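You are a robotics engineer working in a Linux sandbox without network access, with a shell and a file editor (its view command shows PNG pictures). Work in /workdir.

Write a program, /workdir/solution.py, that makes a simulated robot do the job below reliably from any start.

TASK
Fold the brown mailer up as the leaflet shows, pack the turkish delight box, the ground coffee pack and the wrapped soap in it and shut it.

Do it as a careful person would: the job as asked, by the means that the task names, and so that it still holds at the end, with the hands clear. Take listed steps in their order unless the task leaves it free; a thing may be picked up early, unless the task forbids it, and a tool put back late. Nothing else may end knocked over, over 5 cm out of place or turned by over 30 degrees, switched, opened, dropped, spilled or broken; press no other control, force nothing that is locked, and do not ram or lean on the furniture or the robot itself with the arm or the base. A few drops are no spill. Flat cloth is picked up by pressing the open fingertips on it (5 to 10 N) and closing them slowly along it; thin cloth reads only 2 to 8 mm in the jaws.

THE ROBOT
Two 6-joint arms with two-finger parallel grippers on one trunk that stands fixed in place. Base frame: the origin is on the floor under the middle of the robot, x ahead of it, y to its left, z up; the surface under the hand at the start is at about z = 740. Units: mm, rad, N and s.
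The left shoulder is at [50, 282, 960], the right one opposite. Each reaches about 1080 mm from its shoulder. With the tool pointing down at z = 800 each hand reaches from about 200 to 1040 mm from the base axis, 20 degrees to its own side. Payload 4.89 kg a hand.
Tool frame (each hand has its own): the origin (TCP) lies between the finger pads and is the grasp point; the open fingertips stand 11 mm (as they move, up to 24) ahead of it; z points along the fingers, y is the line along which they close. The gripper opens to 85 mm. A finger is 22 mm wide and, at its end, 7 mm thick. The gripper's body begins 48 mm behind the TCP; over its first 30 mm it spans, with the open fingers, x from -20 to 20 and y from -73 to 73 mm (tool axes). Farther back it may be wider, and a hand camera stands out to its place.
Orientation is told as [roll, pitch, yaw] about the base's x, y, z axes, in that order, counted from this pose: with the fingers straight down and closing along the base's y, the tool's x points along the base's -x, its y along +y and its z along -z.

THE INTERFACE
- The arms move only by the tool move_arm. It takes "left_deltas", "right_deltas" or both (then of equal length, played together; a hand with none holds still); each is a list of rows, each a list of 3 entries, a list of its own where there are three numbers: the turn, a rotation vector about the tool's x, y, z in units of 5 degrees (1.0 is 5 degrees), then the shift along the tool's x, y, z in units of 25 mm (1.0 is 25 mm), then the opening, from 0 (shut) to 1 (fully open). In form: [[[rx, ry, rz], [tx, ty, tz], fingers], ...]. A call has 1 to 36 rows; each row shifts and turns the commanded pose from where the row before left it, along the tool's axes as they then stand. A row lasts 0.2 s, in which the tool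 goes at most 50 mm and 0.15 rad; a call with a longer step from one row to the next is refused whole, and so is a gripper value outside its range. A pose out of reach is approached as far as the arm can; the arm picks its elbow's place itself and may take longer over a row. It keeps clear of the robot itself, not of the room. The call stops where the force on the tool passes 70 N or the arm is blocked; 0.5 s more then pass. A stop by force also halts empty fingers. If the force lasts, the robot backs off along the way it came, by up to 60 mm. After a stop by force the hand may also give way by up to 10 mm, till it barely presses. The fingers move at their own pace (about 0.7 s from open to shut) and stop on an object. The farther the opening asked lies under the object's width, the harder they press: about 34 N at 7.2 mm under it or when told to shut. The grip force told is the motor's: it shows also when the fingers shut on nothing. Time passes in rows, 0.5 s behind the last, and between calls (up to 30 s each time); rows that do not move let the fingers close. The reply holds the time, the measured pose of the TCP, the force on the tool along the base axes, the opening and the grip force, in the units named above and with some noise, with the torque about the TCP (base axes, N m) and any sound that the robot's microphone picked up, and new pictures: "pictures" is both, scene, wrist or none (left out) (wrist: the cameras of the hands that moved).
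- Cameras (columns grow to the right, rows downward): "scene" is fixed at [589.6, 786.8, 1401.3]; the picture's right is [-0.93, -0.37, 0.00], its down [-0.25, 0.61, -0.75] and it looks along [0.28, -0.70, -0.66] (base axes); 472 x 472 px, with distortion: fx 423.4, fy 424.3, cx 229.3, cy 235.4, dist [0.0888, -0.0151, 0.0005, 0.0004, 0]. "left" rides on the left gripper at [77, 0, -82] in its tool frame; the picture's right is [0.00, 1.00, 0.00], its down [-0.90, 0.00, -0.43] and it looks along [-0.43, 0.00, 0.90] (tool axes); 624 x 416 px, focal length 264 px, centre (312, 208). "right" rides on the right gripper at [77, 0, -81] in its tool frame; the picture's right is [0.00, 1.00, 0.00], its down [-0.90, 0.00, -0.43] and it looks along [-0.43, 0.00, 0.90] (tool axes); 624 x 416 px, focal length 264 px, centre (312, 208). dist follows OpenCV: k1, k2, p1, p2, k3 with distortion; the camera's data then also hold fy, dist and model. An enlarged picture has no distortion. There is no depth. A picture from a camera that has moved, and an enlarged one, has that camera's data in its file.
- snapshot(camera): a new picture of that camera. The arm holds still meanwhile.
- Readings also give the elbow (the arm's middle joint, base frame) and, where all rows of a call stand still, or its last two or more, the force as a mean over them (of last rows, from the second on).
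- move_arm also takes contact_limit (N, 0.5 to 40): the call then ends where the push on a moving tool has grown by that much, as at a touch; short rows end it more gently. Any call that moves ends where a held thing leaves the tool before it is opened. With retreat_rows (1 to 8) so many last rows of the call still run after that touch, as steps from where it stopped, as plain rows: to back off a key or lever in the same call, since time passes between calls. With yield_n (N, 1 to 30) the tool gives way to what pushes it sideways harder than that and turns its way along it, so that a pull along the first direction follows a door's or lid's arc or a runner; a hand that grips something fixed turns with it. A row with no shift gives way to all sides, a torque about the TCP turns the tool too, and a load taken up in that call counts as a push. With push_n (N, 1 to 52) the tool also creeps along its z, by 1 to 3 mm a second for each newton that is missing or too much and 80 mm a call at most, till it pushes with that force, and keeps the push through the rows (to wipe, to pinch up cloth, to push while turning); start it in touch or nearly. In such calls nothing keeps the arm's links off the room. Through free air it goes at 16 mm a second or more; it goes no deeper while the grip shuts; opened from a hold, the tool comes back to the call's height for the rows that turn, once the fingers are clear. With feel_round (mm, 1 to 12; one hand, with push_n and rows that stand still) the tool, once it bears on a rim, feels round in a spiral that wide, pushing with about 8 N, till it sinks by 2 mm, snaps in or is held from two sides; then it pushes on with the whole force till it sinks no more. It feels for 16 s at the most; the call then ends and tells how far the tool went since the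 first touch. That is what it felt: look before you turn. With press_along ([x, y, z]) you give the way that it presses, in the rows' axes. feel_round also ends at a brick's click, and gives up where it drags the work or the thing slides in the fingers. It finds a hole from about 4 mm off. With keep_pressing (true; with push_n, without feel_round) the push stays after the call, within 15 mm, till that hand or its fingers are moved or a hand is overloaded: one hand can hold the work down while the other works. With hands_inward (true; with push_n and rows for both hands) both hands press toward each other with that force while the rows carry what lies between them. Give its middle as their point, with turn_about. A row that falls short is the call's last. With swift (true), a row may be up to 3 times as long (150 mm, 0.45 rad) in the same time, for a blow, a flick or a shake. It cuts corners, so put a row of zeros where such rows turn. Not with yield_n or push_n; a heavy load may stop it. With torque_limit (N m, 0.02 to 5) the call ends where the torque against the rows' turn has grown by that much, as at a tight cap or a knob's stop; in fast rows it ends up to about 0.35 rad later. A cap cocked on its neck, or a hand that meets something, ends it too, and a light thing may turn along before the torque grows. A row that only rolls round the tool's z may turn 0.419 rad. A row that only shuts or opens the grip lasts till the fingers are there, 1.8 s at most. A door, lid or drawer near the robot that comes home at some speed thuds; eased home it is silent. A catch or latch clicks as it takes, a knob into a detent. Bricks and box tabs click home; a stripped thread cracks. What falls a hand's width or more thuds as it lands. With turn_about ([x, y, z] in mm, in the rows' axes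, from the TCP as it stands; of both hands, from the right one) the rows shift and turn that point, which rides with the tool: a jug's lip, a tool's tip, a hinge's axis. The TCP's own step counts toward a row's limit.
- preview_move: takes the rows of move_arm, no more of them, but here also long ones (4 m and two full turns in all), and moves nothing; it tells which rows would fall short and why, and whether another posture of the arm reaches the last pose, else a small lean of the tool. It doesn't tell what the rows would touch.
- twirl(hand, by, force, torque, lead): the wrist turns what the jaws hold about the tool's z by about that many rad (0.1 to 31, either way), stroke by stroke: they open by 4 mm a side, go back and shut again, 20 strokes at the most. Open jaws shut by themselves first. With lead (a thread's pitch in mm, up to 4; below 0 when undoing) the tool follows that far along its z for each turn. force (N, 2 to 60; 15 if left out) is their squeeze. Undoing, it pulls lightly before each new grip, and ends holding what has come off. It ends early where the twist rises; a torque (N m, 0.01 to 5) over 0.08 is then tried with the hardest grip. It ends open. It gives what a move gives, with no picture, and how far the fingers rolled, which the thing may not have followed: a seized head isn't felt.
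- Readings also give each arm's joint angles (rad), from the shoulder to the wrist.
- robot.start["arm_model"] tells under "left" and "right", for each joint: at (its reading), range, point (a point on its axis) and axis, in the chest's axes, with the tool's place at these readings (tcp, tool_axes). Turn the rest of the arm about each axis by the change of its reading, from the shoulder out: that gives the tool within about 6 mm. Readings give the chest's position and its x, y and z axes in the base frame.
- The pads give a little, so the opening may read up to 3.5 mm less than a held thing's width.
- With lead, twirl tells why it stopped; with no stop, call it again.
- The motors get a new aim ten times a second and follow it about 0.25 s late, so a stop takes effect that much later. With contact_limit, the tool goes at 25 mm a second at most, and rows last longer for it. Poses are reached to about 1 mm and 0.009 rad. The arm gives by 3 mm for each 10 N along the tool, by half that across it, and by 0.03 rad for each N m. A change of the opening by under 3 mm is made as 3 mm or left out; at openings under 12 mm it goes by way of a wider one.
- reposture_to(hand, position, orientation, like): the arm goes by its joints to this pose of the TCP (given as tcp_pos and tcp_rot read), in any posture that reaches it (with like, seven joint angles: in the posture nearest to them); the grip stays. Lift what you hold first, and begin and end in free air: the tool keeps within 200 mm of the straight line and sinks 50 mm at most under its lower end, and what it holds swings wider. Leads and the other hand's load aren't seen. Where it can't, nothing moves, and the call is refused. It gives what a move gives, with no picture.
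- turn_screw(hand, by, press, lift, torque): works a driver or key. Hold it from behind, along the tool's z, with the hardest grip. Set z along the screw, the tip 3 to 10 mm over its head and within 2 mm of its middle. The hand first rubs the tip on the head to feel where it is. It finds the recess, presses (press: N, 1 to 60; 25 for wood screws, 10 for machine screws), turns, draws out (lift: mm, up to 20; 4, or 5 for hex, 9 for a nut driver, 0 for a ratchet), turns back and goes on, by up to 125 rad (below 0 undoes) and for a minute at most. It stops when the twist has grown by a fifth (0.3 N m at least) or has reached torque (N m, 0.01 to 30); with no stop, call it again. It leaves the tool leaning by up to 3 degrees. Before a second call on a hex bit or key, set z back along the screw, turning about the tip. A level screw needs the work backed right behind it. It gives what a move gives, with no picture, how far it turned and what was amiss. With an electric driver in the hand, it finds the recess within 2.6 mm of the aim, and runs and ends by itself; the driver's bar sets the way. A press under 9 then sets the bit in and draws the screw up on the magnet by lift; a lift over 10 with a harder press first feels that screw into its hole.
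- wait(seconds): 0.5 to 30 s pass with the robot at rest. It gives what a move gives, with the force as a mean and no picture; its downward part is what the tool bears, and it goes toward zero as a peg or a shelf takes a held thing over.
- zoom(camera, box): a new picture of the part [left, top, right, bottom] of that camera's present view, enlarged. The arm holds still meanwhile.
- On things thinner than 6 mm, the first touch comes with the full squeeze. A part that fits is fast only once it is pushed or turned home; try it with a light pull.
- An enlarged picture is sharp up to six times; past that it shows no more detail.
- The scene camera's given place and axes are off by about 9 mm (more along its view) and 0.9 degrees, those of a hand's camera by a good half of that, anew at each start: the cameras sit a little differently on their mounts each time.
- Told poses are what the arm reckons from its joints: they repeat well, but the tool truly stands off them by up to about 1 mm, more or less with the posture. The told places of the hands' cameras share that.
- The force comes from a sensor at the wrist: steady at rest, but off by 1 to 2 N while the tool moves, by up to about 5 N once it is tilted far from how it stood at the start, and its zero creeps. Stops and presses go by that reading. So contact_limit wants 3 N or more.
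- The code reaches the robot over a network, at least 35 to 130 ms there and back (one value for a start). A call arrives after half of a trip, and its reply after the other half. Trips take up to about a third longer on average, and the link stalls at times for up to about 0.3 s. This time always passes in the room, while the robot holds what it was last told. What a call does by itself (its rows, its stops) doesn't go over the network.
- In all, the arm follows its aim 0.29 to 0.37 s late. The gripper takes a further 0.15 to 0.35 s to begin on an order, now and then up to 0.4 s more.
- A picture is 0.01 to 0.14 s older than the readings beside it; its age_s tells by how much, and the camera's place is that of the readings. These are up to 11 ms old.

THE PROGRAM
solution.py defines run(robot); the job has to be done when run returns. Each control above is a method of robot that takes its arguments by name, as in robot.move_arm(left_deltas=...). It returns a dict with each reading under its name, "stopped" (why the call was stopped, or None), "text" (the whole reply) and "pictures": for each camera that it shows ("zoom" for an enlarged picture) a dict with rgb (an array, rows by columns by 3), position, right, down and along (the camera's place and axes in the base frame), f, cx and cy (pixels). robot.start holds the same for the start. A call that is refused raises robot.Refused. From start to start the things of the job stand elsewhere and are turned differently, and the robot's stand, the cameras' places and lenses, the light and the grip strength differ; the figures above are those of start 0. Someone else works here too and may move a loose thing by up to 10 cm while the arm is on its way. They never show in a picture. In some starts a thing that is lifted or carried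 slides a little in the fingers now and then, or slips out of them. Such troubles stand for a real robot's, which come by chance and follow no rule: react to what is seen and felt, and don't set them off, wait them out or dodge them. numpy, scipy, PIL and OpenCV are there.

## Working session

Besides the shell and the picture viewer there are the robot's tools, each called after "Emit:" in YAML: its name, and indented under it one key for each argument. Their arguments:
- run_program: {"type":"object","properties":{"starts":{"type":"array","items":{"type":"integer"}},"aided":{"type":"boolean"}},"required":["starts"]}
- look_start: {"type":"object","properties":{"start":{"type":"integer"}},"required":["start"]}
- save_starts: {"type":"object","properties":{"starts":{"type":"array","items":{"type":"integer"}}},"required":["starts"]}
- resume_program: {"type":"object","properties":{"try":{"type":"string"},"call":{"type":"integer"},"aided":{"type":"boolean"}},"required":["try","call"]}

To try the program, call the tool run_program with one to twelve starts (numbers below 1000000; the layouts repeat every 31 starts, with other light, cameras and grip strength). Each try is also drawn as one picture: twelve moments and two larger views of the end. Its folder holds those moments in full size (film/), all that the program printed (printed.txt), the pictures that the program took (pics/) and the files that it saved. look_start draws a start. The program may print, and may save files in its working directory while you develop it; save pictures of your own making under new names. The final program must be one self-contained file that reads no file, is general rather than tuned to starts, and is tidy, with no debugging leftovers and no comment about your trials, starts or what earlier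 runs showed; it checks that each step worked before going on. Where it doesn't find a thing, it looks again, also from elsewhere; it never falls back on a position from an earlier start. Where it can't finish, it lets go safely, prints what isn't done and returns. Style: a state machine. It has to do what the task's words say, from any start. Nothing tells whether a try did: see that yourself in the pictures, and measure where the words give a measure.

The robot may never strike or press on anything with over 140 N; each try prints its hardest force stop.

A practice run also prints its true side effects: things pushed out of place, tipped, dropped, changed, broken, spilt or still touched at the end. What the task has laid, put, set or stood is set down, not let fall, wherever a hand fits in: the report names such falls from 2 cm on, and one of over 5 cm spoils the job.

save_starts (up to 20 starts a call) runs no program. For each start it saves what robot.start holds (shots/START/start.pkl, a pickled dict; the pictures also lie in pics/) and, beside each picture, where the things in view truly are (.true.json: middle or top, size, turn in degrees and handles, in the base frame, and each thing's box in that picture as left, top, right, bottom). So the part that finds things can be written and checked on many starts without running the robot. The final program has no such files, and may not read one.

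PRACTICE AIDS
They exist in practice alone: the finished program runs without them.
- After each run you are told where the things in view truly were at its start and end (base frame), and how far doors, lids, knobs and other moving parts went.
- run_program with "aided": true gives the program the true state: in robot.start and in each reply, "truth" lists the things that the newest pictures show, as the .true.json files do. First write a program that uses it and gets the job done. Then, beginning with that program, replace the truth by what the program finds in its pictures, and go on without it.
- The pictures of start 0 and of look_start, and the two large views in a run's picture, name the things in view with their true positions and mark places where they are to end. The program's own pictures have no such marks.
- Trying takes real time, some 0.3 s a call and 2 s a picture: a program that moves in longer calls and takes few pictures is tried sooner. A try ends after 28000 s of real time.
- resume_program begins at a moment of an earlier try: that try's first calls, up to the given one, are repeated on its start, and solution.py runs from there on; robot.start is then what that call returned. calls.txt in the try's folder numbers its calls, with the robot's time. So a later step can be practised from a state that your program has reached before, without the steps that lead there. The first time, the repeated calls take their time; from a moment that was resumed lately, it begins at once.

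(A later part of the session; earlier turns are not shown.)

Emit:
run_program:
  starts: [64,65,37,38,39,40,41,42]

```text
start 64: the program ran to its end; ended at 493 s after 226 calls; force stops 0; side effects: none; picture: runs/035_start64/film.png
truly, at the start (base frame, mm): brown mailer middle [784.0, 305.0, 741.0], turned -75.0 degrees; turkish delight box middle [808.0, -17.0, 755.0], turned -92.0 degrees; brown mailer inside top [788.0, 306.0, 743.0], turned -75.0 degrees; ground coffee pack middle [869.0, -115.0, 754.0], turned -92.0 degrees; wrapped soap middle [933.0, -18.0, 754.0], turned -93.0 degrees; brown mailer left front ear middle [664.0, 400.0, 741.0], turned to -0.0 degrees (shut 90.0, open 0.0); brown mailer front wall middle [694.0, 281.0, 741.0], turned to 0.0 degrees (shut 90.0, open 0.0); cream goods tray middle [866.0, -65.0, 747.0], turned -92.0 degrees; brown mailer left outer wall middle [751.0, 430.0, 741.0], turned to 0.0 degrees (shut 90.0, open 0.0); brown mailer left wall top middle [743.0, 464.0, 741.0], turned to 0.0 degrees (shut 90.0, open 0.0); brown mailer left inner wall middle [734.0, 497.0, 741.0], turned to 0.0 degrees (shut 90.0, open 0.0); brown mailer right front ear middle [726.0, 163.0, 741.0], turned to -0.0 degrees (shut 90.0, open 0.0); brown mailer right inner wall middle [834.0, 112.0, 741.0], turned to 0.0 degrees (shut 90.0, open 0.0)
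truly, at the end (base frame, mm): brown mailer middle [737.0, 216.0, 741.0], turned -88.0 degrees; brown mailer left wall top middle [733.0, 311.0, 805.0], turned to 86.5 degrees (shut 90.0, open 0.0); brown mailer right wall top middle [741.0, 121.0, 804.0], turned to 93.0 degrees (shut 90.0, open 0.0); brown mailer right outer wall middle [741.0, 117.0, 773.0], turned to 89.6 degrees (shut 90.0, open 0.0); brown mailer left outer wall middle [733.0, 314.0, 773.0], turned to 89.6 degrees (shut 90.0, open 0.0); brown mailer left lid wing middle [733.0, 303.0, 780.0], turned to 89.0 degrees (shut 90.0, open 0.0); brown mailer right lid wing middle [740.0, 128.0, 780.0], turned to 89.0 degrees (shut 90.0, open 0.0); brown mailer left inner wall middle [733.0, 307.0, 774.0], turned to 92.8 degrees (shut 90.0, open 0.0); brown mailer right inner wall middle [740.0, 124.0, 773.0], turned to 86.4 degrees (shut 90.0, open 0.0); brown mailer lid middle [737.0, 216.0, 803.0], turned to 89.9 degrees (shut 90.0, open 0.0); brown mailer tuck flap middle [678.0, 213.0, 774.0], turned to 89.8 degrees (shut 90.0, open 0.0); brown mailer front wall middle [675.0, 213.0, 773.0], turned to 89.1 degrees (shut 90.0, open 0.0); cream goods tray middle [866.0, -65.0, 747.0], turned -92.0 degrees; brown mailer back wall middle [797.0, 218.0, 773.0], turned to 91.2 degrees (shut 90.0, open 0.0)
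truly, parts that move: brown mailer left front ear turns from 90 (shut) to 0 (open) degrees: -0 at the start, -70.1 to 163.9 on the way, 89.5 at the end; brown mailer front wall turns from 90 (shut) to 0 (open) degrees: 0 at the start, -1.2 to 160.8 on the way, 89.1 at the end; brown mailer left outer wall turns from 90 (shut) to 0 (open) degrees: 0 at the start, 0 to 90.4 on the way, 89.6 at the end; brown mailer left wall top turns from 90 (shut) to 0 (open) degrees: 0 at the start, -0.8 to 99.6 on the way, 86.5 at the end; brown mailer left inner wall turns from 90 (shut) to 0 (open) degrees: 0 at the start, 0 to 104.2 on the way, 92.8 at the end; brown mailer right front ear turns from 90 (shut) to 0 (open) degrees: -0 at the start, -70.1 to 163.2 on the way, 89.5 at the end; brown mailer right inner wall turns from 90 (shut) to 0 (open) degrees: 0 at the start, -0.1 to 110.7 on the way, 86.4 at the end; brown mailer right outer wall turns from 90 (shut) to 0 (open) degrees: 0 at the start, 0 to 90.2 on the way, 89.6 at the end
The mailer is folded, packed and shut.

start 65: the program ran to its end; ended at 491 s after 225 calls; force stops 0; side effects: none; picture: runs/035_start65/film.png
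truly, at the start (base frame, mm): brown mailer middle [802.0, 314.0, 741.0], turned -97.0 degrees; turkish delight box middle [810.0, -20.0, 755.0], turned -90.0 degrees; brown mailer inside top [805.0, 314.0, 743.0], turned -97.0 degrees; ground coffee pack middle [875.0, -115.0, 754.0], turned -90.0 degrees; wrapped soap middle [935.0, -15.0, 754.0], turned -90.0 degrees; brown mailer right front ear middle [695.0, 205.0, 741.0], turned to -0.0 degrees (shut 90.0, open 0.0); brown mailer front wall middle [710.0, 326.0, 741.0], turned to 0.0 degrees (shut 90.0, open 0.0); brown mailer left front ear middle [726.0, 447.0, 741.0], turned to -0.0 degrees (shut 90.0, open 0.0); brown mailer right outer wall middle [785.0, 185.0, 741.0], turned to 0.0 degrees (shut 90.0, open 0.0); brown mailer right wall top middle [781.0, 151.0, 741.0], turned to 0.0 degrees (shut 90.0, open 0.0); brown mailer right inner wall middle [776.0, 117.0, 741.0], turned to 0.0 degrees (shut 90.0, open 0.0)
truly, at the end (base frame, mm): brown mailer right wall top middle [739.0, 120.0, 805.0], turned to 80.8 degrees (shut 90.0, open 0.0); brown mailer left wall top middle [739.0, 311.0, 805.0], turned to 81.1 degrees (shut 90.0, open 0.0); brown mailer right outer wall middle [739.0, 117.0, 773.0], turned to 89.6 degrees (shut 90.0, open 0.0); brown mailer left outer wall middle [739.0, 314.0, 773.0], turned to 89.6 degrees (shut 90.0, open 0.0); brown mailer right lid wing middle [739.0, 128.0, 779.0], turned to 89.0 degrees (shut 90.0, open 0.0); brown mailer right inner wall middle [739.0, 124.0, 775.0], turned to 98.4 degrees (shut 90.0, open 0.0); brown mailer left lid wing middle [739.0, 303.0, 779.0], turned to 89.0 degrees (shut 90.0, open 0.0); brown mailer left inner wall middle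 [739.0, 307.0, 775.0], turned to 98.2 degrees (shut 90.0, open 0.0); brown mailer lid middle [739.0, 216.0, 803.0], turned to 90.3 degrees (shut 90.0, open 0.0); brown mailer tuck flap middle [680.0, 216.0, 773.0], turned to 89.3 degrees (shut 90.0, open 0.0); brown mailer front wall middle [677.0, 216.0, 773.0], turned to 89.1 degrees (shut 90.0, open 0.0); cream goods tray middle [870.0, -65.0, 747.0], turned -90.0 degrees; brown mailer back wall middle [800.0, 216.0, 773.0], turned to 91.2 degrees (shut 90.0, open 0.0)
truly, parts that move: brown mailer right front ear turns from 90 (shut) to 0 (open) degrees: -0 at the start, -73.3 to 164.9 on the way, 89.5 at the end; brown mailer front wall turns from 90 (shut) to 0 (open) degrees: 0 at the start, -0.4 to 161.5 on the way, 89.1 at the end; brown mailer left front ear turns from 90 (shut) to 0 (open) degrees: -0 at the start, -73.3 to 162.5 on the way, 89.5 at the end; brown mailer right outer wall turns from 90 (shut) to 0 (open) degrees: 0 at the start, 0 to 90.4 on the way, 89.6 at the end; brown mailer right wall top turns from 90 (shut) to 0 (open) degrees: 0 at the start, 0 to 99.3 on the way, 80.8 at the end; brown mailer right inner wall turns from 90 (shut) to 0 (open) degrees: 0 at the start, -0.1 to 110.3 on the way, 98.4 at the end; brown mailer right back ear turns from 90 (shut) to 0 (open) degrees: 0 at the start, -76 to 157.4 on the way, 89.6 at the end; brown mailer left outer wall turns from 90 (shut) to 0 (open) degrees: 0 at the start, -0.4 to 90.3 on the way, 89.6 at the end
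The mailer is folded, packed and shut.

start 37: the program ran to its end; ended at 504 s after 225 calls; force stops 0; side effects: none; picture: runs/035_start37/film.png
truly, at the start (base frame, mm): brown mailer middle [751.0, 210.0, 741.0], turned -51.0 degrees; turkish delight box middle [772.0, -256.0, 755.0], turned 88.0 degrees; brown mailer inside top [754.0, 212.0, 743.0], turned -51.0 degrees; ground coffee pack middle [711.0, -159.0, 754.0], turned 88.0 degrees; wrapped soap middle [647.0, -256.0, 754.0], turned 88.0 degrees; brown mailer left front ear middle [602.0, 247.0, 741.0], turned to -0.0 degrees (shut 90.0, open 0.0); brown mailer front wall middle [679.0, 151.0, 741.0], turned to 0.0 degrees (shut 90.0, open 0.0); brown mailer left outer wall middle [668.0, 311.0, 741.0], turned to 0.0 degrees (shut 90.0, open 0.0); brown mailer left wall top middle [646.0, 338.0, 741.0], turned to 0.0 degrees (shut 90.0, open 0.0); brown mailer left inner wall middle [625.0, 364.0, 741.0], turned to 0.0 degrees (shut 90.0, open 0.0); brown mailer left back ear middle [744.0, 363.0, 741.0], turned to 0.0 degrees (shut 90.0, open 0.0); brown mailer back wall middle [823.0, 269.0, 741.0], turned to -0.0 degrees (shut 90.0, open 0.0); brown mailer right front ear middle [757.0, 57.0, 741.0], turned to -0.0 degrees (shut 90.0, open 0.0); brown mailer right outer wall middle [833.0, 109.0, 741.0], turned to 0.0 degrees (shut 90.0, open 0.0); cream goods tray middle [714.0, -209.0, 747.0], turned 88.0 degrees; brown mailer right wall top middle [855.0, 82.0, 741.0], turned to 0.0 degrees (shut 90.0, open 0.0)
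truly, at the end (base frame, mm): brown mailer right wall top middle [689.0, 58.0, 805.0], turned to 86.3 degrees (shut 90.0, open 0.0); brown mailer left wall top middle [698.0, 249.0, 804.0], turned to 92.9 degrees (shut 90.0, open 0.0); brown mailer right outer wall middle [689.0, 55.0, 773.0], turned to 89.6 degrees (shut 90.0, open 0.0); brown mailer left outer wall middle [698.0, 252.0, 773.0], turned to 89.6 degrees (shut 90.0, open 0.0); brown mailer right lid wing middle [689.0, 66.0, 779.0], turned to 89.0 degrees (shut 90.0, open 0.0); brown mailer left lid wing middle [698.0, 241.0, 779.0], turned to 89.0 degrees (shut 90.0, open 0.0); brown mailer right inner wall middle [689.0, 62.0, 774.0], turned to 93.0 degrees (shut 90.0, open 0.0); brown mailer left inner wall middle [698.0, 245.0, 773.0], turned to 86.4 degrees (shut 90.0, open 0.0); brown mailer lid middle [694.0, 154.0, 802.0], turned to 90.8 degrees (shut 90.0, open 0.0); brown mailer front wall middle [632.0, 156.0, 773.0], turned to 89.2 degrees (shut 90.0, open 0.0); brown mailer tuck flap middle [635.0, 156.0, 772.0], turned to 88.8 degrees (shut 90.0, open 0.0); cream goods tray middle [714.0, -209.0, 747.0], turned 88.0 degrees; brown mailer back wall middle [754.0, 151.0, 773.0], turned to 91.2 degrees (shut 90.0, open 0.0)
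truly, parts that move: brown mailer left front ear turns from 90 (shut) to 0 (open) degrees: -0 at the start, -76.2 to 164.3 on the way, 89.5 at the end; brown mailer front wall turns from 90 (shut) to 0 (open) degrees: 0 at the start, -0.6 to 162.2 on the way, 89.2 at the end; brown mailer left outer wall turns from 90 (shut) to 0 (open) degrees: 0 at the start, -1.2 to 90.4 on the way, 89.6 at the end; brown mailer left wall top turns from 90 (shut) to 0 (open) degrees: 0 at the start, -0.8 to 99 on the way, 92.9 at the end; brown mailer left inner wall turns from 90 (shut) to 0 (open) degrees: 0 at the start, 0 to 110.1 on the way, 86.4 at the end; brown mailer left back ear turns from 90 (shut) to 0 (open) degrees: 0 at the start, -76.3 to 159.1 on the way, 89.6 at the end; brown mailer back wall turns from 90 (shut) to 0 (open) degrees: -0 at the start, -0 to 162.1 on the way, 91.2 at the end; brown mailer right front ear turns from 90 (shut) to 0 (open) degrees: -0 at the start, -76.2 to 163.6 on the way, 89.5 at the end
The mailer is folded, packed and shut.

start 38: the program ran to its end; ended at 504 s after 230 calls; force stops 0; side effects: none; picture: runs/035_start38/film.png
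truly, at the start (base frame, mm): brown mailer middle [746.0, 204.0, 741.0], turned -58.0 degrees; turkish delight box middle [714.0, -243.0, 755.0], turned 9.0 degrees; brown mailer inside top [749.0, 206.0, 743.0], turned -58.0 degrees; ground coffee pack middle [797.0, -163.0, 754.0], turned 9.0 degrees; wrapped soap middle [689.0, -120.0, 754.0], turned 9.0 degrees; brown mailer left front ear middle [603.0, 259.0, 741.0], turned to -0.0 degrees (shut 90.0, open 0.0); brown mailer left outer wall middle [677.0, 314.0, 741.0], turned to 0.0 degrees (shut 90.0, open 0.0); brown mailer left wall top middle [658.0, 344.0, 741.0], turned to 0.0 degrees (shut 90.0, open 0.0); brown mailer left inner wall middle [640.0, 373.0, 741.0], turned to 0.0 degrees (shut 90.0, open 0.0); brown mailer front wall middle [667.0, 155.0, 741.0], turned to 0.0 degrees (shut 90.0, open 0.0); brown mailer left back ear middle [758.0, 356.0, 741.0], turned to 0.0 degrees (shut 90.0, open 0.0); brown mailer back wall middle [825.0, 254.0, 741.0], turned to -0.0 degrees (shut 90.0, open 0.0); cream goods tray middle [748.0, -176.0, 747.0], turned 9.0 degrees; brown mailer left lid wing middle [844.0, 396.0, 741.0], turned to 0.0 degrees (shut 90.0, open 0.0); brown mailer right front ear middle [733.0, 52.0, 741.0], turned to -0.0 degrees (shut 90.0, open 0.0); brown mailer right outer wall middle [815.0, 94.0, 741.0], turned to 0.0 degrees (shut 90.0, open 0.0)
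truly, at the end (base frame, mm): brown mailer right wall top middle [690.0, 59.0, 804.0], turned to 92.4 degrees (shut 90.0, open 0.0); brown mailer left wall top middle [698.0, 249.0, 804.0], turned to 93.0 degrees (shut 90.0, open 0.0); brown mailer right outer wall middle [689.0, 56.0, 773.0], turned to 89.6 degrees (shut 90.0, open 0.0); brown mailer left outer wall middle [698.0, 252.0, 773.0], turned to 89.6 degrees (shut 90.0, open 0.0); brown mailer right lid wing middle [690.0, 67.0, 779.0], turned to 89.0 degrees (shut 90.0, open 0.0); brown mailer left lid wing middle [697.0, 241.0, 779.0], turned to 89.0 degrees (shut 90.0, open 0.0); brown mailer right inner wall middle [690.0, 63.0, 773.0], turned to 87.0 degrees (shut 90.0, open 0.0); brown mailer left inner wall middle [697.0, 245.0, 773.0], turned to 86.4 degrees (shut 90.0, open 0.0); brown mailer lid middle [694.0, 154.0, 802.0], turned to 91.0 degrees (shut 90.0, open 0.0); cream goods tray middle [748.0, -176.0, 747.0], turned 9.0 degrees; brown mailer front wall middle [632.0, 157.0, 773.0], turned to 89.2 degrees (shut 90.0, open 0.0); brown mailer tuck flap middle [635.0, 157.0, 772.0], turned to 88.6 degrees (shut 90.0, open 0.0); brown mailer back wall middle [754.0, 151.0, 773.0], turned to 91.2 degrees (shut 90.0, open 0.0)
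truly, parts that move: brown mailer left front ear turns from 90 (shut) to 0 (open) degrees: -0 at the start, -76.3 to 165 on the way, 89.5 at the end; brown mailer left outer wall turns from 90 (shut) to 0 (open) degrees: 0 at the start, 0 to 90.4 on the way, 89.6 at the end; brown mailer left wall top turns from 90 (shut) to 0 (open) degrees: 0 at the start, -0.8 to 99.5 on the way, 93 at the end; brown mailer left inner wall turns from 90 (shut) to 0 (open) degrees: 0 at the start, 0 to 110.5 on the way, 86.4 at the end; brown mailer front wall turns from 90 (shut) to 0 (open) degrees: 0 at the start, -0.6 to 162.3 on the way, 89.2 at the end; brown mailer left back ear turns from 90 (shut) to 0 (open) degrees: 0 at the start, -76.9 to 157.8 on the way, 89.6 at the end; brown mailer back wall turns from 90 (shut) to 0 (open) degrees: -0 at the start, -0.1 to 162.2 on the way, 91.2 at the end; brown mailer left lid wing turns from 90 (shut) to 0 (open) degrees: 0 at the start, -2.4 to 95.7 on the way, 89 at the end
The mailer is folded, packed and shut.

start 39: the program ran to its end; ended at 484 s after 228 calls; force stops 0; side effects: none; picture: runs/035_start39/film.png
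truly, at the start (base frame, mm): brown mailer middle [780.0, 209.0, 741.0], turned -68.0 degrees; turkish delight box middle [710.0, -120.0, 755.0], turned -90.0 degrees; brown mailer inside top [784.0, 211.0, 743.0], turned -68.0 degrees; ground coffee pack middle [775.0, -215.0, 754.0], turned -90.0 degrees; wrapped soap middle [835.0, -115.0, 754.0], turned -90.0 degrees; cream goods tray middle [770.0, -165.0, 747.0], turned -90.0 degrees; brown mailer left front ear middle [649.0, 288.0, 741.0], turned to -0.0 degrees (shut 90.0, open 0.0); brown mailer front wall middle [694.0, 175.0, 741.0], turned to 0.0 degrees (shut 90.0, open 0.0); brown mailer left outer wall middle [731.0, 330.0, 741.0], turned to 0.0 degrees (shut 90.0, open 0.0); brown mailer left wall top middle [718.0, 362.0, 741.0], turned to 0.0 degrees (shut 90.0, open 0.0); brown mailer right front ear middle [740.0, 61.0, 741.0], turned to -0.0 degrees (shut 90.0, open 0.0); brown mailer left inner wall middle [706.0, 394.0, 741.0], turned to 0.0 degrees (shut 90.0, open 0.0); brown mailer right inner wall middle [854.0, 24.0, 741.0], turned to 0.0 degrees (shut 90.0, open 0.0); brown mailer right wall top middle [841.0, 56.0, 741.0], turned to 0.0 degrees (shut 90.0, open 0.0); brown mailer right outer wall middle [828.0, 88.0, 741.0], turned to 0.0 degrees (shut 90.0, open 0.0); brown mailer left back ear middle [819.0, 357.0, 741.0], turned to 0.0 degrees (shut 90.0, open 0.0)
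truly, at the end (base frame, mm): brown mailer right wall top middle [691.0, 55.0, 804.0], turned to 92.5 degrees (shut 90.0, open 0.0); brown mailer left wall top middle [696.0, 245.0, 804.0], turned to 93.0 degrees (shut 90.0, open 0.0); brown mailer right outer wall middle [691.0, 51.0, 773.0], turned to 89.6 degrees (shut 90.0, open 0.0); brown mailer right lid wing middle [691.0, 62.0, 779.0], turned to 89.0 degrees (shut 90.0, open 0.0); brown mailer left outer wall middle [696.0, 248.0, 773.0], turned to 89.6 degrees (shut 90.0, open 0.0); brown mailer left lid wing middle [696.0, 237.0, 779.0], turned to 89.0 degrees (shut 90.0, open 0.0); brown mailer right inner wall middle [691.0, 58.0, 773.0], turned to 86.8 degrees (shut 90.0, open 0.0); brown mailer left inner wall middle [696.0, 241.0, 773.0], turned to 86.3 degrees (shut 90.0, open 0.0); brown mailer lid middle [694.0, 150.0, 803.0], turned to 90.4 degrees (shut 90.0, open 0.0); cream goods tray middle [770.0, -165.0, 747.0], turned -90.0 degrees; brown mailer tuck flap middle [634.0, 152.0, 773.0], turned to 89.2 degrees (shut 90.0, open 0.0); brown mailer front wall middle [631.0, 152.0, 773.0], turned to 89.1 degrees (shut 90.0, open 0.0); brown mailer back wall middle [754.0, 148.0, 773.0], turned to 91.2 degrees (shut 90.0, open 0.0)
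truly, parts that move: brown mailer left front ear turns from 90 (shut) to 0 (open) degrees: -0 at the start, -75.3 to 163.1 on the way, 89.5 at the end; brown mailer front wall turns from 90 (shut) to 0 (open) degrees: 0 at the start, -0.6 to 162 on the way, 89.1 at the end; brown mailer left outer wall turns from 90 (shut) to 0 (open) degrees: 0 at the start, -0.9 to 90.4 on the way, 89.6 at the end; brown mailer left wall top turns from 90 (shut) to 0 (open) degrees: 0 at the start, -0.7 to 99.4 on the way, 93 at the end; brown mailer right front ear turns from 90 (shut) to 0 (open) degrees: -0 at the start, -75.3 to 165.3 on the way, 89.5 at the end; brown mailer left inner wall turns from 90 (shut) to 0 (open) degrees: 0 at the start, 0 to 110.7 on the way, 86.3 at the end; brown mailer right inner wall turns from 90 (shut) to 0 (open) degrees: 0 at the start, 0 to 109.7 on the way, 86.8 at the end; brown mailer right wall top turns from 90 (shut) to 0 (open) degrees: 0 at the start, 0 to 98.7 on the way, 92.5 at the end
The mailer is folded, packed and shut.

start 40: the program ran to its end; ended at 511 s after 230 calls; force stops 0; side effects: none; picture: runs/035_start40/film.png
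truly, at the start (base frame, mm): brown mailer middle [764.0, 306.0, 741.0], turned -75.0 degrees; turkish delight box middle [758.0, -104.0, 755.0], turned -98.0 degrees; brown mailer inside top [768.0, 307.0, 743.0], turned -75.0 degrees; ground coffee pack middle [810.0, -207.0, 754.0], turned -98.0 degrees; wrapped soap middle [883.0, -115.0, 754.0], turned -98.0 degrees; brown mailer front wall middle [675.0, 283.0, 741.0], turned to 0.0 degrees (shut 90.0, open 0.0); brown mailer left front ear middle [645.0, 401.0, 741.0], turned to -0.0 degrees (shut 90.0, open 0.0); brown mailer right front ear middle [707.0, 165.0, 741.0], turned to -0.0 degrees (shut 90.0, open 0.0); brown mailer left outer wall middle [731.0, 432.0, 741.0], turned to 0.0 degrees (shut 90.0, open 0.0); brown mailer right outer wall middle [798.0, 181.0, 741.0], turned to 0.0 degrees (shut 90.0, open 0.0); cream goods tray middle [812.0, -156.0, 747.0], turned -98.0 degrees; brown mailer left wall top middle [722.0, 466.0, 741.0], turned to 0.0 degrees (shut 90.0, open 0.0); brown mailer right wall top middle [807.0, 147.0, 741.0], turned to 0.0 degrees (shut 90.0, open 0.0); brown mailer left inner wall middle [714.0, 499.0, 741.0], turned to 0.0 degrees (shut 90.0, open 0.0); brown mailer right inner wall middle [815.0, 114.0, 741.0], turned to 0.0 degrees (shut 90.0, open 0.0); brown mailer back wall middle [855.0, 330.0, 741.0], turned to -0.0 degrees (shut 90.0, open 0.0)
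truly, at the end (base frame, mm): brown mailer right wall top middle [693.0, 72.0, 804.0], turned to 91.5 degrees (shut 90.0, open 0.0); brown mailer left wall top middle [693.0, 262.0, 804.0], turned to 93.0 degrees (shut 90.0, open 0.0); brown mailer right outer wall middle [693.0, 68.0, 773.0], turned to 89.6 degrees (shut 90.0, open 0.0); brown mailer left outer wall middle [693.0, 265.0, 773.0], turned to 89.6 degrees (shut 90.0, open 0.0); brown mailer right lid wing middle [693.0, 79.0, 779.0], turned to 89.0 degrees (shut 90.0, open 0.0); brown mailer left lid wing middle [693.0, 254.0, 779.0], turned to 89.0 degrees (shut 90.0, open 0.0); brown mailer right inner wall middle [693.0, 75.0, 773.0], turned to 87.8 degrees (shut 90.0, open 0.0); brown mailer left inner wall middle [693.0, 258.0, 773.0], turned to 86.4 degrees (shut 90.0, open 0.0); brown mailer lid middle [693.0, 167.0, 802.0], turned to 90.8 degrees (shut 90.0, open 0.0); brown mailer front wall middle [631.0, 167.0, 773.0], turned to 89.2 degrees (shut 90.0, open 0.0); brown mailer tuck flap middle [634.0, 167.0, 772.0], turned to 88.8 degrees (shut 90.0, open 0.0); cream goods tray middle [812.0, -156.0, 747.0], turned -98.0 degrees; brown mailer back wall middle [754.0, 167.0, 773.0], turned to 91.2 degrees (shut 90.0, open 0.0)
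truly, parts that move: brown mailer front wall turns from 90 (shut) to 0 (open) degrees: 0 at the start, -0.9 to 161.9 on the way, 89.2 at the end; brown mailer left front ear turns from 90 (shut) to 0 (open) degrees: -0 at the start, -74.4 to 163.5 on the way, 89.5 at the end; brown mailer right front ear turns from 90 (shut) to 0 (open) degrees: -0 at the start, -74.4 to 163.5 on the way, 89.5 at the end; brown mailer left outer wall turns from 90 (shut) to 0 (open) degrees: 0 at the start, -0.1 to 90.4 on the way, 89.6 at the end; brown mailer right outer wall turns from 90 (shut) to 0 (open) degrees: 0 at the start, 0 to 90.4 on the way, 89.6 at the end; brown mailer left wall top turns from 90 (shut) to 0 (open) degrees: 0 at the start, -0.7 to 98.9 on the way, 93 at the end; brown mailer right wall top turns from 90 (shut) to 0 (open) degrees: 0 at the start, 0 to 97.3 on the way, 91.5 at the end; brown mailer left inner wall turns from 90 (shut) to 0 (open) degrees: 0 at the start, 0 to 109.7 on the way, 86.4 at the end
The mailer is folded, packed and shut.

start 41: the program ran to its end; ended at 493 s after 226 calls; force stops 0; side effects: none; picture: runs/035_start41/film.png
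truly, at the start (base frame, mm): brown mailer middle [760.0, 156.0, 741.0], turned -61.0 degrees; turkish delight box middle [730.0, -278.0, 755.0], turned -7.0 degrees; brown mailer inside top [764.0, 158.0, 743.0], turned -61.0 degrees; ground coffee pack middle [832.0, -225.0, 754.0], turned -7.0 degrees; wrapped soap middle [740.0, -154.0, 754.0], turned -7.0 degrees; brown mailer left front ear middle [621.0, 218.0, 741.0], turned to -0.0 degrees (shut 90.0, open 0.0); brown mailer left outer wall middle [697.0, 269.0, 741.0], turned to 0.0 degrees (shut 90.0, open 0.0); brown mailer front wall middle [680.0, 110.0, 741.0], turned to 0.0 degrees (shut 90.0, open 0.0); brown mailer left wall top middle [680.0, 300.0, 741.0], turned to 0.0 degrees (shut 90.0, open 0.0); brown mailer left inner wall middle [663.0, 330.0, 741.0], turned to 0.0 degrees (shut 90.0, open 0.0); brown mailer left back ear middle [781.0, 307.0, 741.0], turned to 0.0 degrees (shut 90.0, open 0.0); brown mailer back wall middle [842.0, 201.0, 741.0], turned to -0.0 degrees (shut 90.0, open 0.0); brown mailer right front ear middle [740.0, 4.0, 741.0], turned to -0.0 degrees (shut 90.0, open 0.0); brown mailer right outer wall middle [824.0, 42.0, 741.0], turned to 0.0 degrees (shut 90.0, open 0.0); brown mailer right back ear middle [900.0, 94.0, 741.0], turned to 0.0 degrees (shut 90.0, open 0.0); brown mailer left lid wing middle [868.0, 343.0, 741.0], turned to 0.0 degrees (shut 90.0, open 0.0)
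truly, at the end (base frame, mm): brown mailer right wall top middle [691.0, 56.0, 805.0], turned to 86.2 degrees (shut 90.0, open 0.0); brown mailer left wall top middle [694.0, 246.0, 805.0], turned to 87.5 degrees (shut 90.0, open 0.0); brown mailer right outer wall middle [691.0, 53.0, 773.0], turned to 89.6 degrees (shut 90.0, open 0.0); brown mailer right lid wing middle [691.0, 64.0, 780.0], turned to 89.0 degrees (shut 90.0, open 0.0); brown mailer left outer wall middle [694.0, 250.0, 773.0], turned to 89.6 degrees (shut 90.0, open 0.0); brown mailer left lid wing middle [693.0, 238.0, 780.0], turned to 89.0 degrees (shut 90.0, open 0.0); brown mailer right inner wall middle [691.0, 60.0, 774.0], turned to 93.1 degrees (shut 90.0, open 0.0); brown mailer left inner wall middle [694.0, 242.0, 774.0], turned to 91.8 degrees (shut 90.0, open 0.0); brown mailer lid middle [692.0, 151.0, 803.0], turned to 90.2 degrees (shut 90.0, open 0.0); brown mailer tuck flap middle [633.0, 152.0, 773.0], turned to 89.5 degrees (shut 90.0, open 0.0); brown mailer front wall middle [630.0, 152.0, 773.0], turned to 89.1 degrees (shut 90.0, open 0.0); brown mailer back wall middle [753.0, 150.0, 773.0], turned to 91.2 degrees (shut 90.0, open 0.0); cream goods tray middle [782.0, -224.0, 747.0], turned -7.0 degrees
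truly, parts that move: brown mailer left front ear turns from 90 (shut) to 0 (open) degrees: -0 at the start, -74.8 to 161.6 on the way, 89.5 at the end; brown mailer left outer wall turns from 90 (shut) to 0 (open) degrees: 0 at the start, -0.5 to 90.4 on the way, 89.6 at the end; brown mailer front wall turns from 90 (shut) to 0 (open) degrees: 0 at the start, -0.4 to 161.9 on the way, 89.1 at the end; brown mailer left wall top turns from 90 (shut) to 0 (open) degrees: 0 at the start, -0.7 to 99.2 on the way, 87.5 at the end; brown mailer left inner wall turns from 90 (shut) to 0 (open) degrees: 0 at the start, 0 to 110.4 on the way, 91.8 at the end; brown mailer left back ear turns from 90 (shut) to 0 (open) degrees: 0 at the start, -75.7 to 157.4 on the way, 89.6 at the end; brown mailer back wall turns from 90 (shut) to 0 (open) degrees: -0 at the start, -0 to 161.9 on the way, 91.2 at the end; brown mailer right front ear turns from 90 (shut) to 0 (open) degrees: -0 at the start, -74.8 to 167.7 on the way, 89.5 at the end
The mailer is folded, packed and shut.

start 42: the program ran to its end; ended at 493 s after 237 calls; force stops 0; side effects: none; picture: runs/035_start42/film.png
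truly, at the start (base frame, mm): brown mailer middle [735.0, 217.0, 741.0], turned -97.0 degrees; turkish delight box middle [710.0, -170.0, 755.0], turned -90.0 degrees; brown mailer inside top [739.0, 216.0, 743.0], turned -97.0 degrees; ground coffee pack middle [775.0, -265.0, 754.0], turned -90.0 degrees; wrapped soap middle [835.0, -165.0, 754.0], turned -90.0 degrees; brown mailer left front ear middle [659.0, 349.0, 741.0], turned to -0.0 degrees (shut 90.0, open 0.0); brown mailer front wall middle [643.0, 228.0, 741.0], turned to 0.0 degrees (shut 90.0, open 0.0); brown mailer left outer wall middle [751.0, 346.0, 741.0], turned to 0.0 degrees (shut 90.0, open 0.0); brown mailer left wall top middle [755.0, 380.0, 741.0], turned to 0.0 degrees (shut 90.0, open 0.0); brown mailer left inner wall middle [759.0, 414.0, 741.0], turned to 0.0 degrees (shut 90.0, open 0.0); cream goods tray middle [770.0, -215.0, 747.0], turned -90.0 degrees; brown mailer left back ear middle [841.0, 327.0, 741.0], turned to 0.0 degrees (shut 90.0, open 0.0); brown mailer right front ear middle [629.0, 107.0, 741.0], turned to -0.0 degrees (shut 90.0, open 0.0); brown mailer back wall middle [828.0, 205.0, 741.0], turned to -0.0 degrees (shut 90.0, open 0.0); brown mailer right outer wall middle [719.0, 88.0, 741.0], turned to 0.0 degrees (shut 90.0, open 0.0); brown mailer right inner wall middle [711.0, 19.0, 741.0], turned to 0.0 degrees (shut 90.0, open 0.0)
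truly, at the end (base frame, mm): brown mailer middle [689.0, 152.0, 741.0], turned -91.0 degrees; brown mailer right wall top middle [687.0, 57.0, 804.0], turned to 90.6 degrees (shut 90.0, open 0.0); brown mailer left wall top middle [691.0, 247.0, 804.0], turned to 92.7 degrees (shut 90.0, open 0.0); brown mailer right outer wall middle [687.0, 53.0, 773.0], turned to 89.6 degrees (shut 90.0, open 0.0); brown mailer right lid wing middle [687.0, 65.0, 780.0], turned to 89.0 degrees (shut 90.0, open 0.0); brown mailer left outer wall middle [691.0, 250.0, 773.0], turned to 89.6 degrees (shut 90.0, open 0.0); brown mailer right inner wall middle [687.0, 61.0, 773.0], turned to 88.7 degrees (shut 90.0, open 0.0); brown mailer left lid wing middle [691.0, 239.0, 780.0], turned to 89.0 degrees (shut 90.0, open 0.0); brown mailer left inner wall middle [691.0, 243.0, 773.0], turned to 86.6 degrees (shut 90.0, open 0.0); brown mailer lid middle [689.0, 152.0, 803.0], turned to 90.1 degrees (shut 90.0, open 0.0); brown mailer tuck flap middle [630.0, 153.0, 774.0], turned to 89.5 degrees (shut 90.0, open 0.0); brown mailer front wall middle [627.0, 153.0, 773.0], turned to 89.1 degrees (shut 90.0, open 0.0); brown mailer back wall middle [750.0, 151.0, 773.0], turned to 91.2 degrees (shut 90.0, open 0.0); cream goods tray middle [770.0, -215.0, 747.0], turned -90.0 degrees
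truly, parts that move: brown mailer left front ear turns from 90 (shut) to 0 (open) degrees: -0 at the start, -75.9 to 163.5 on the way, 89.5 at the end; brown mailer front wall turns from 90 (shut) to 0 (open) degrees: 0 at the start, -0.4 to 162.1 on the way, 89.1 at the end; brown mailer left outer wall turns from 90 (shut) to 0 (open) degrees: 0 at the start, -0.5 to 90.4 on the way, 89.6 at the end; brown mailer left wall top turns from 90 (shut) to 0 (open) degrees: 0 at the start, -0.8 to 99.5 on the way, 92.7 at the end; brown mailer left inner wall turns from 90 (shut) to 0 (open) degrees: 0 at the start, 0 to 109.6 on the way, 86.6 at the end; brown mailer left back ear turns from 90 (shut) to 0 (open) degrees: 0 at the start, -76.2 to 156.3 on the way, 89.6 at the end; brown mailer right front ear turns from 90 (shut) to 0 (open) degrees: -0 at the start, -75.9 to 164.3 on the way, 89.5 at the end; brown mailer back wall turns from 90 (shut) to 0 (open) degrees: -0 at the start, -0 to 162.1 on the way, 91.2 at the end
Trouble in packing the goods: the wrapped soap is no longer where it was
The mailer is folded, packed and shut.
```

```bash
cd /workdir; ls; ls dev src; cat dev/mk.sh; wc -l src/*; ls -d */ | head -30; ls tries 2>/dev/null | tail -30
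```

```text
__pycache__
dev
m.png
m_left.png
m_right.png
m_scene.png
pics
runs
shots
solution.py
src
start0
dev:
aid.py
clean_v1.py
d_job_old.py
ed.py
ev_d.py
ev_r.py
f.sh
goods.py
harness.py
k1.py
k2.py
k3.py
kin.py
lg.sh
lib0.py
lib1.py
lim.py
lim2.py
locks.sh
mk.sh
mont.py
off.py
pk.sh
r15.py
r16.py
r17.py
r18.py
r19.py
r20.py
r_all.py
rep.py
res.sh
rows.py
s.py
s1.py
t0.py
t1.py
t2.py
top.py
v.py

src:
a_geom.py
b_arms.py
c1_model.py
c2_view.py
c3_find.py
d_job.py
e_states.py
#!/bin/bash
# usage: mk.sh [run_file]  -> solution.py (clean without a run file)
cd /workdir; if [ -z "$1" ]; then cat src/*.py > solution.py; else cat src/*.py dev/aid.py $1 > solution.py; fi; python3 -m py_compile solution.py && echo built
  121 src/a_geom.py
  135 src/b_arms.py
  158 src/c1_model.py
   63 src/c2_view.py
  121 src/c3_find.py
  277 src/d_job.py
  425 src/e_states.py
 1300 total
__pycache__/
dev/
pics/
runs/
shots/
src/
start0/
```

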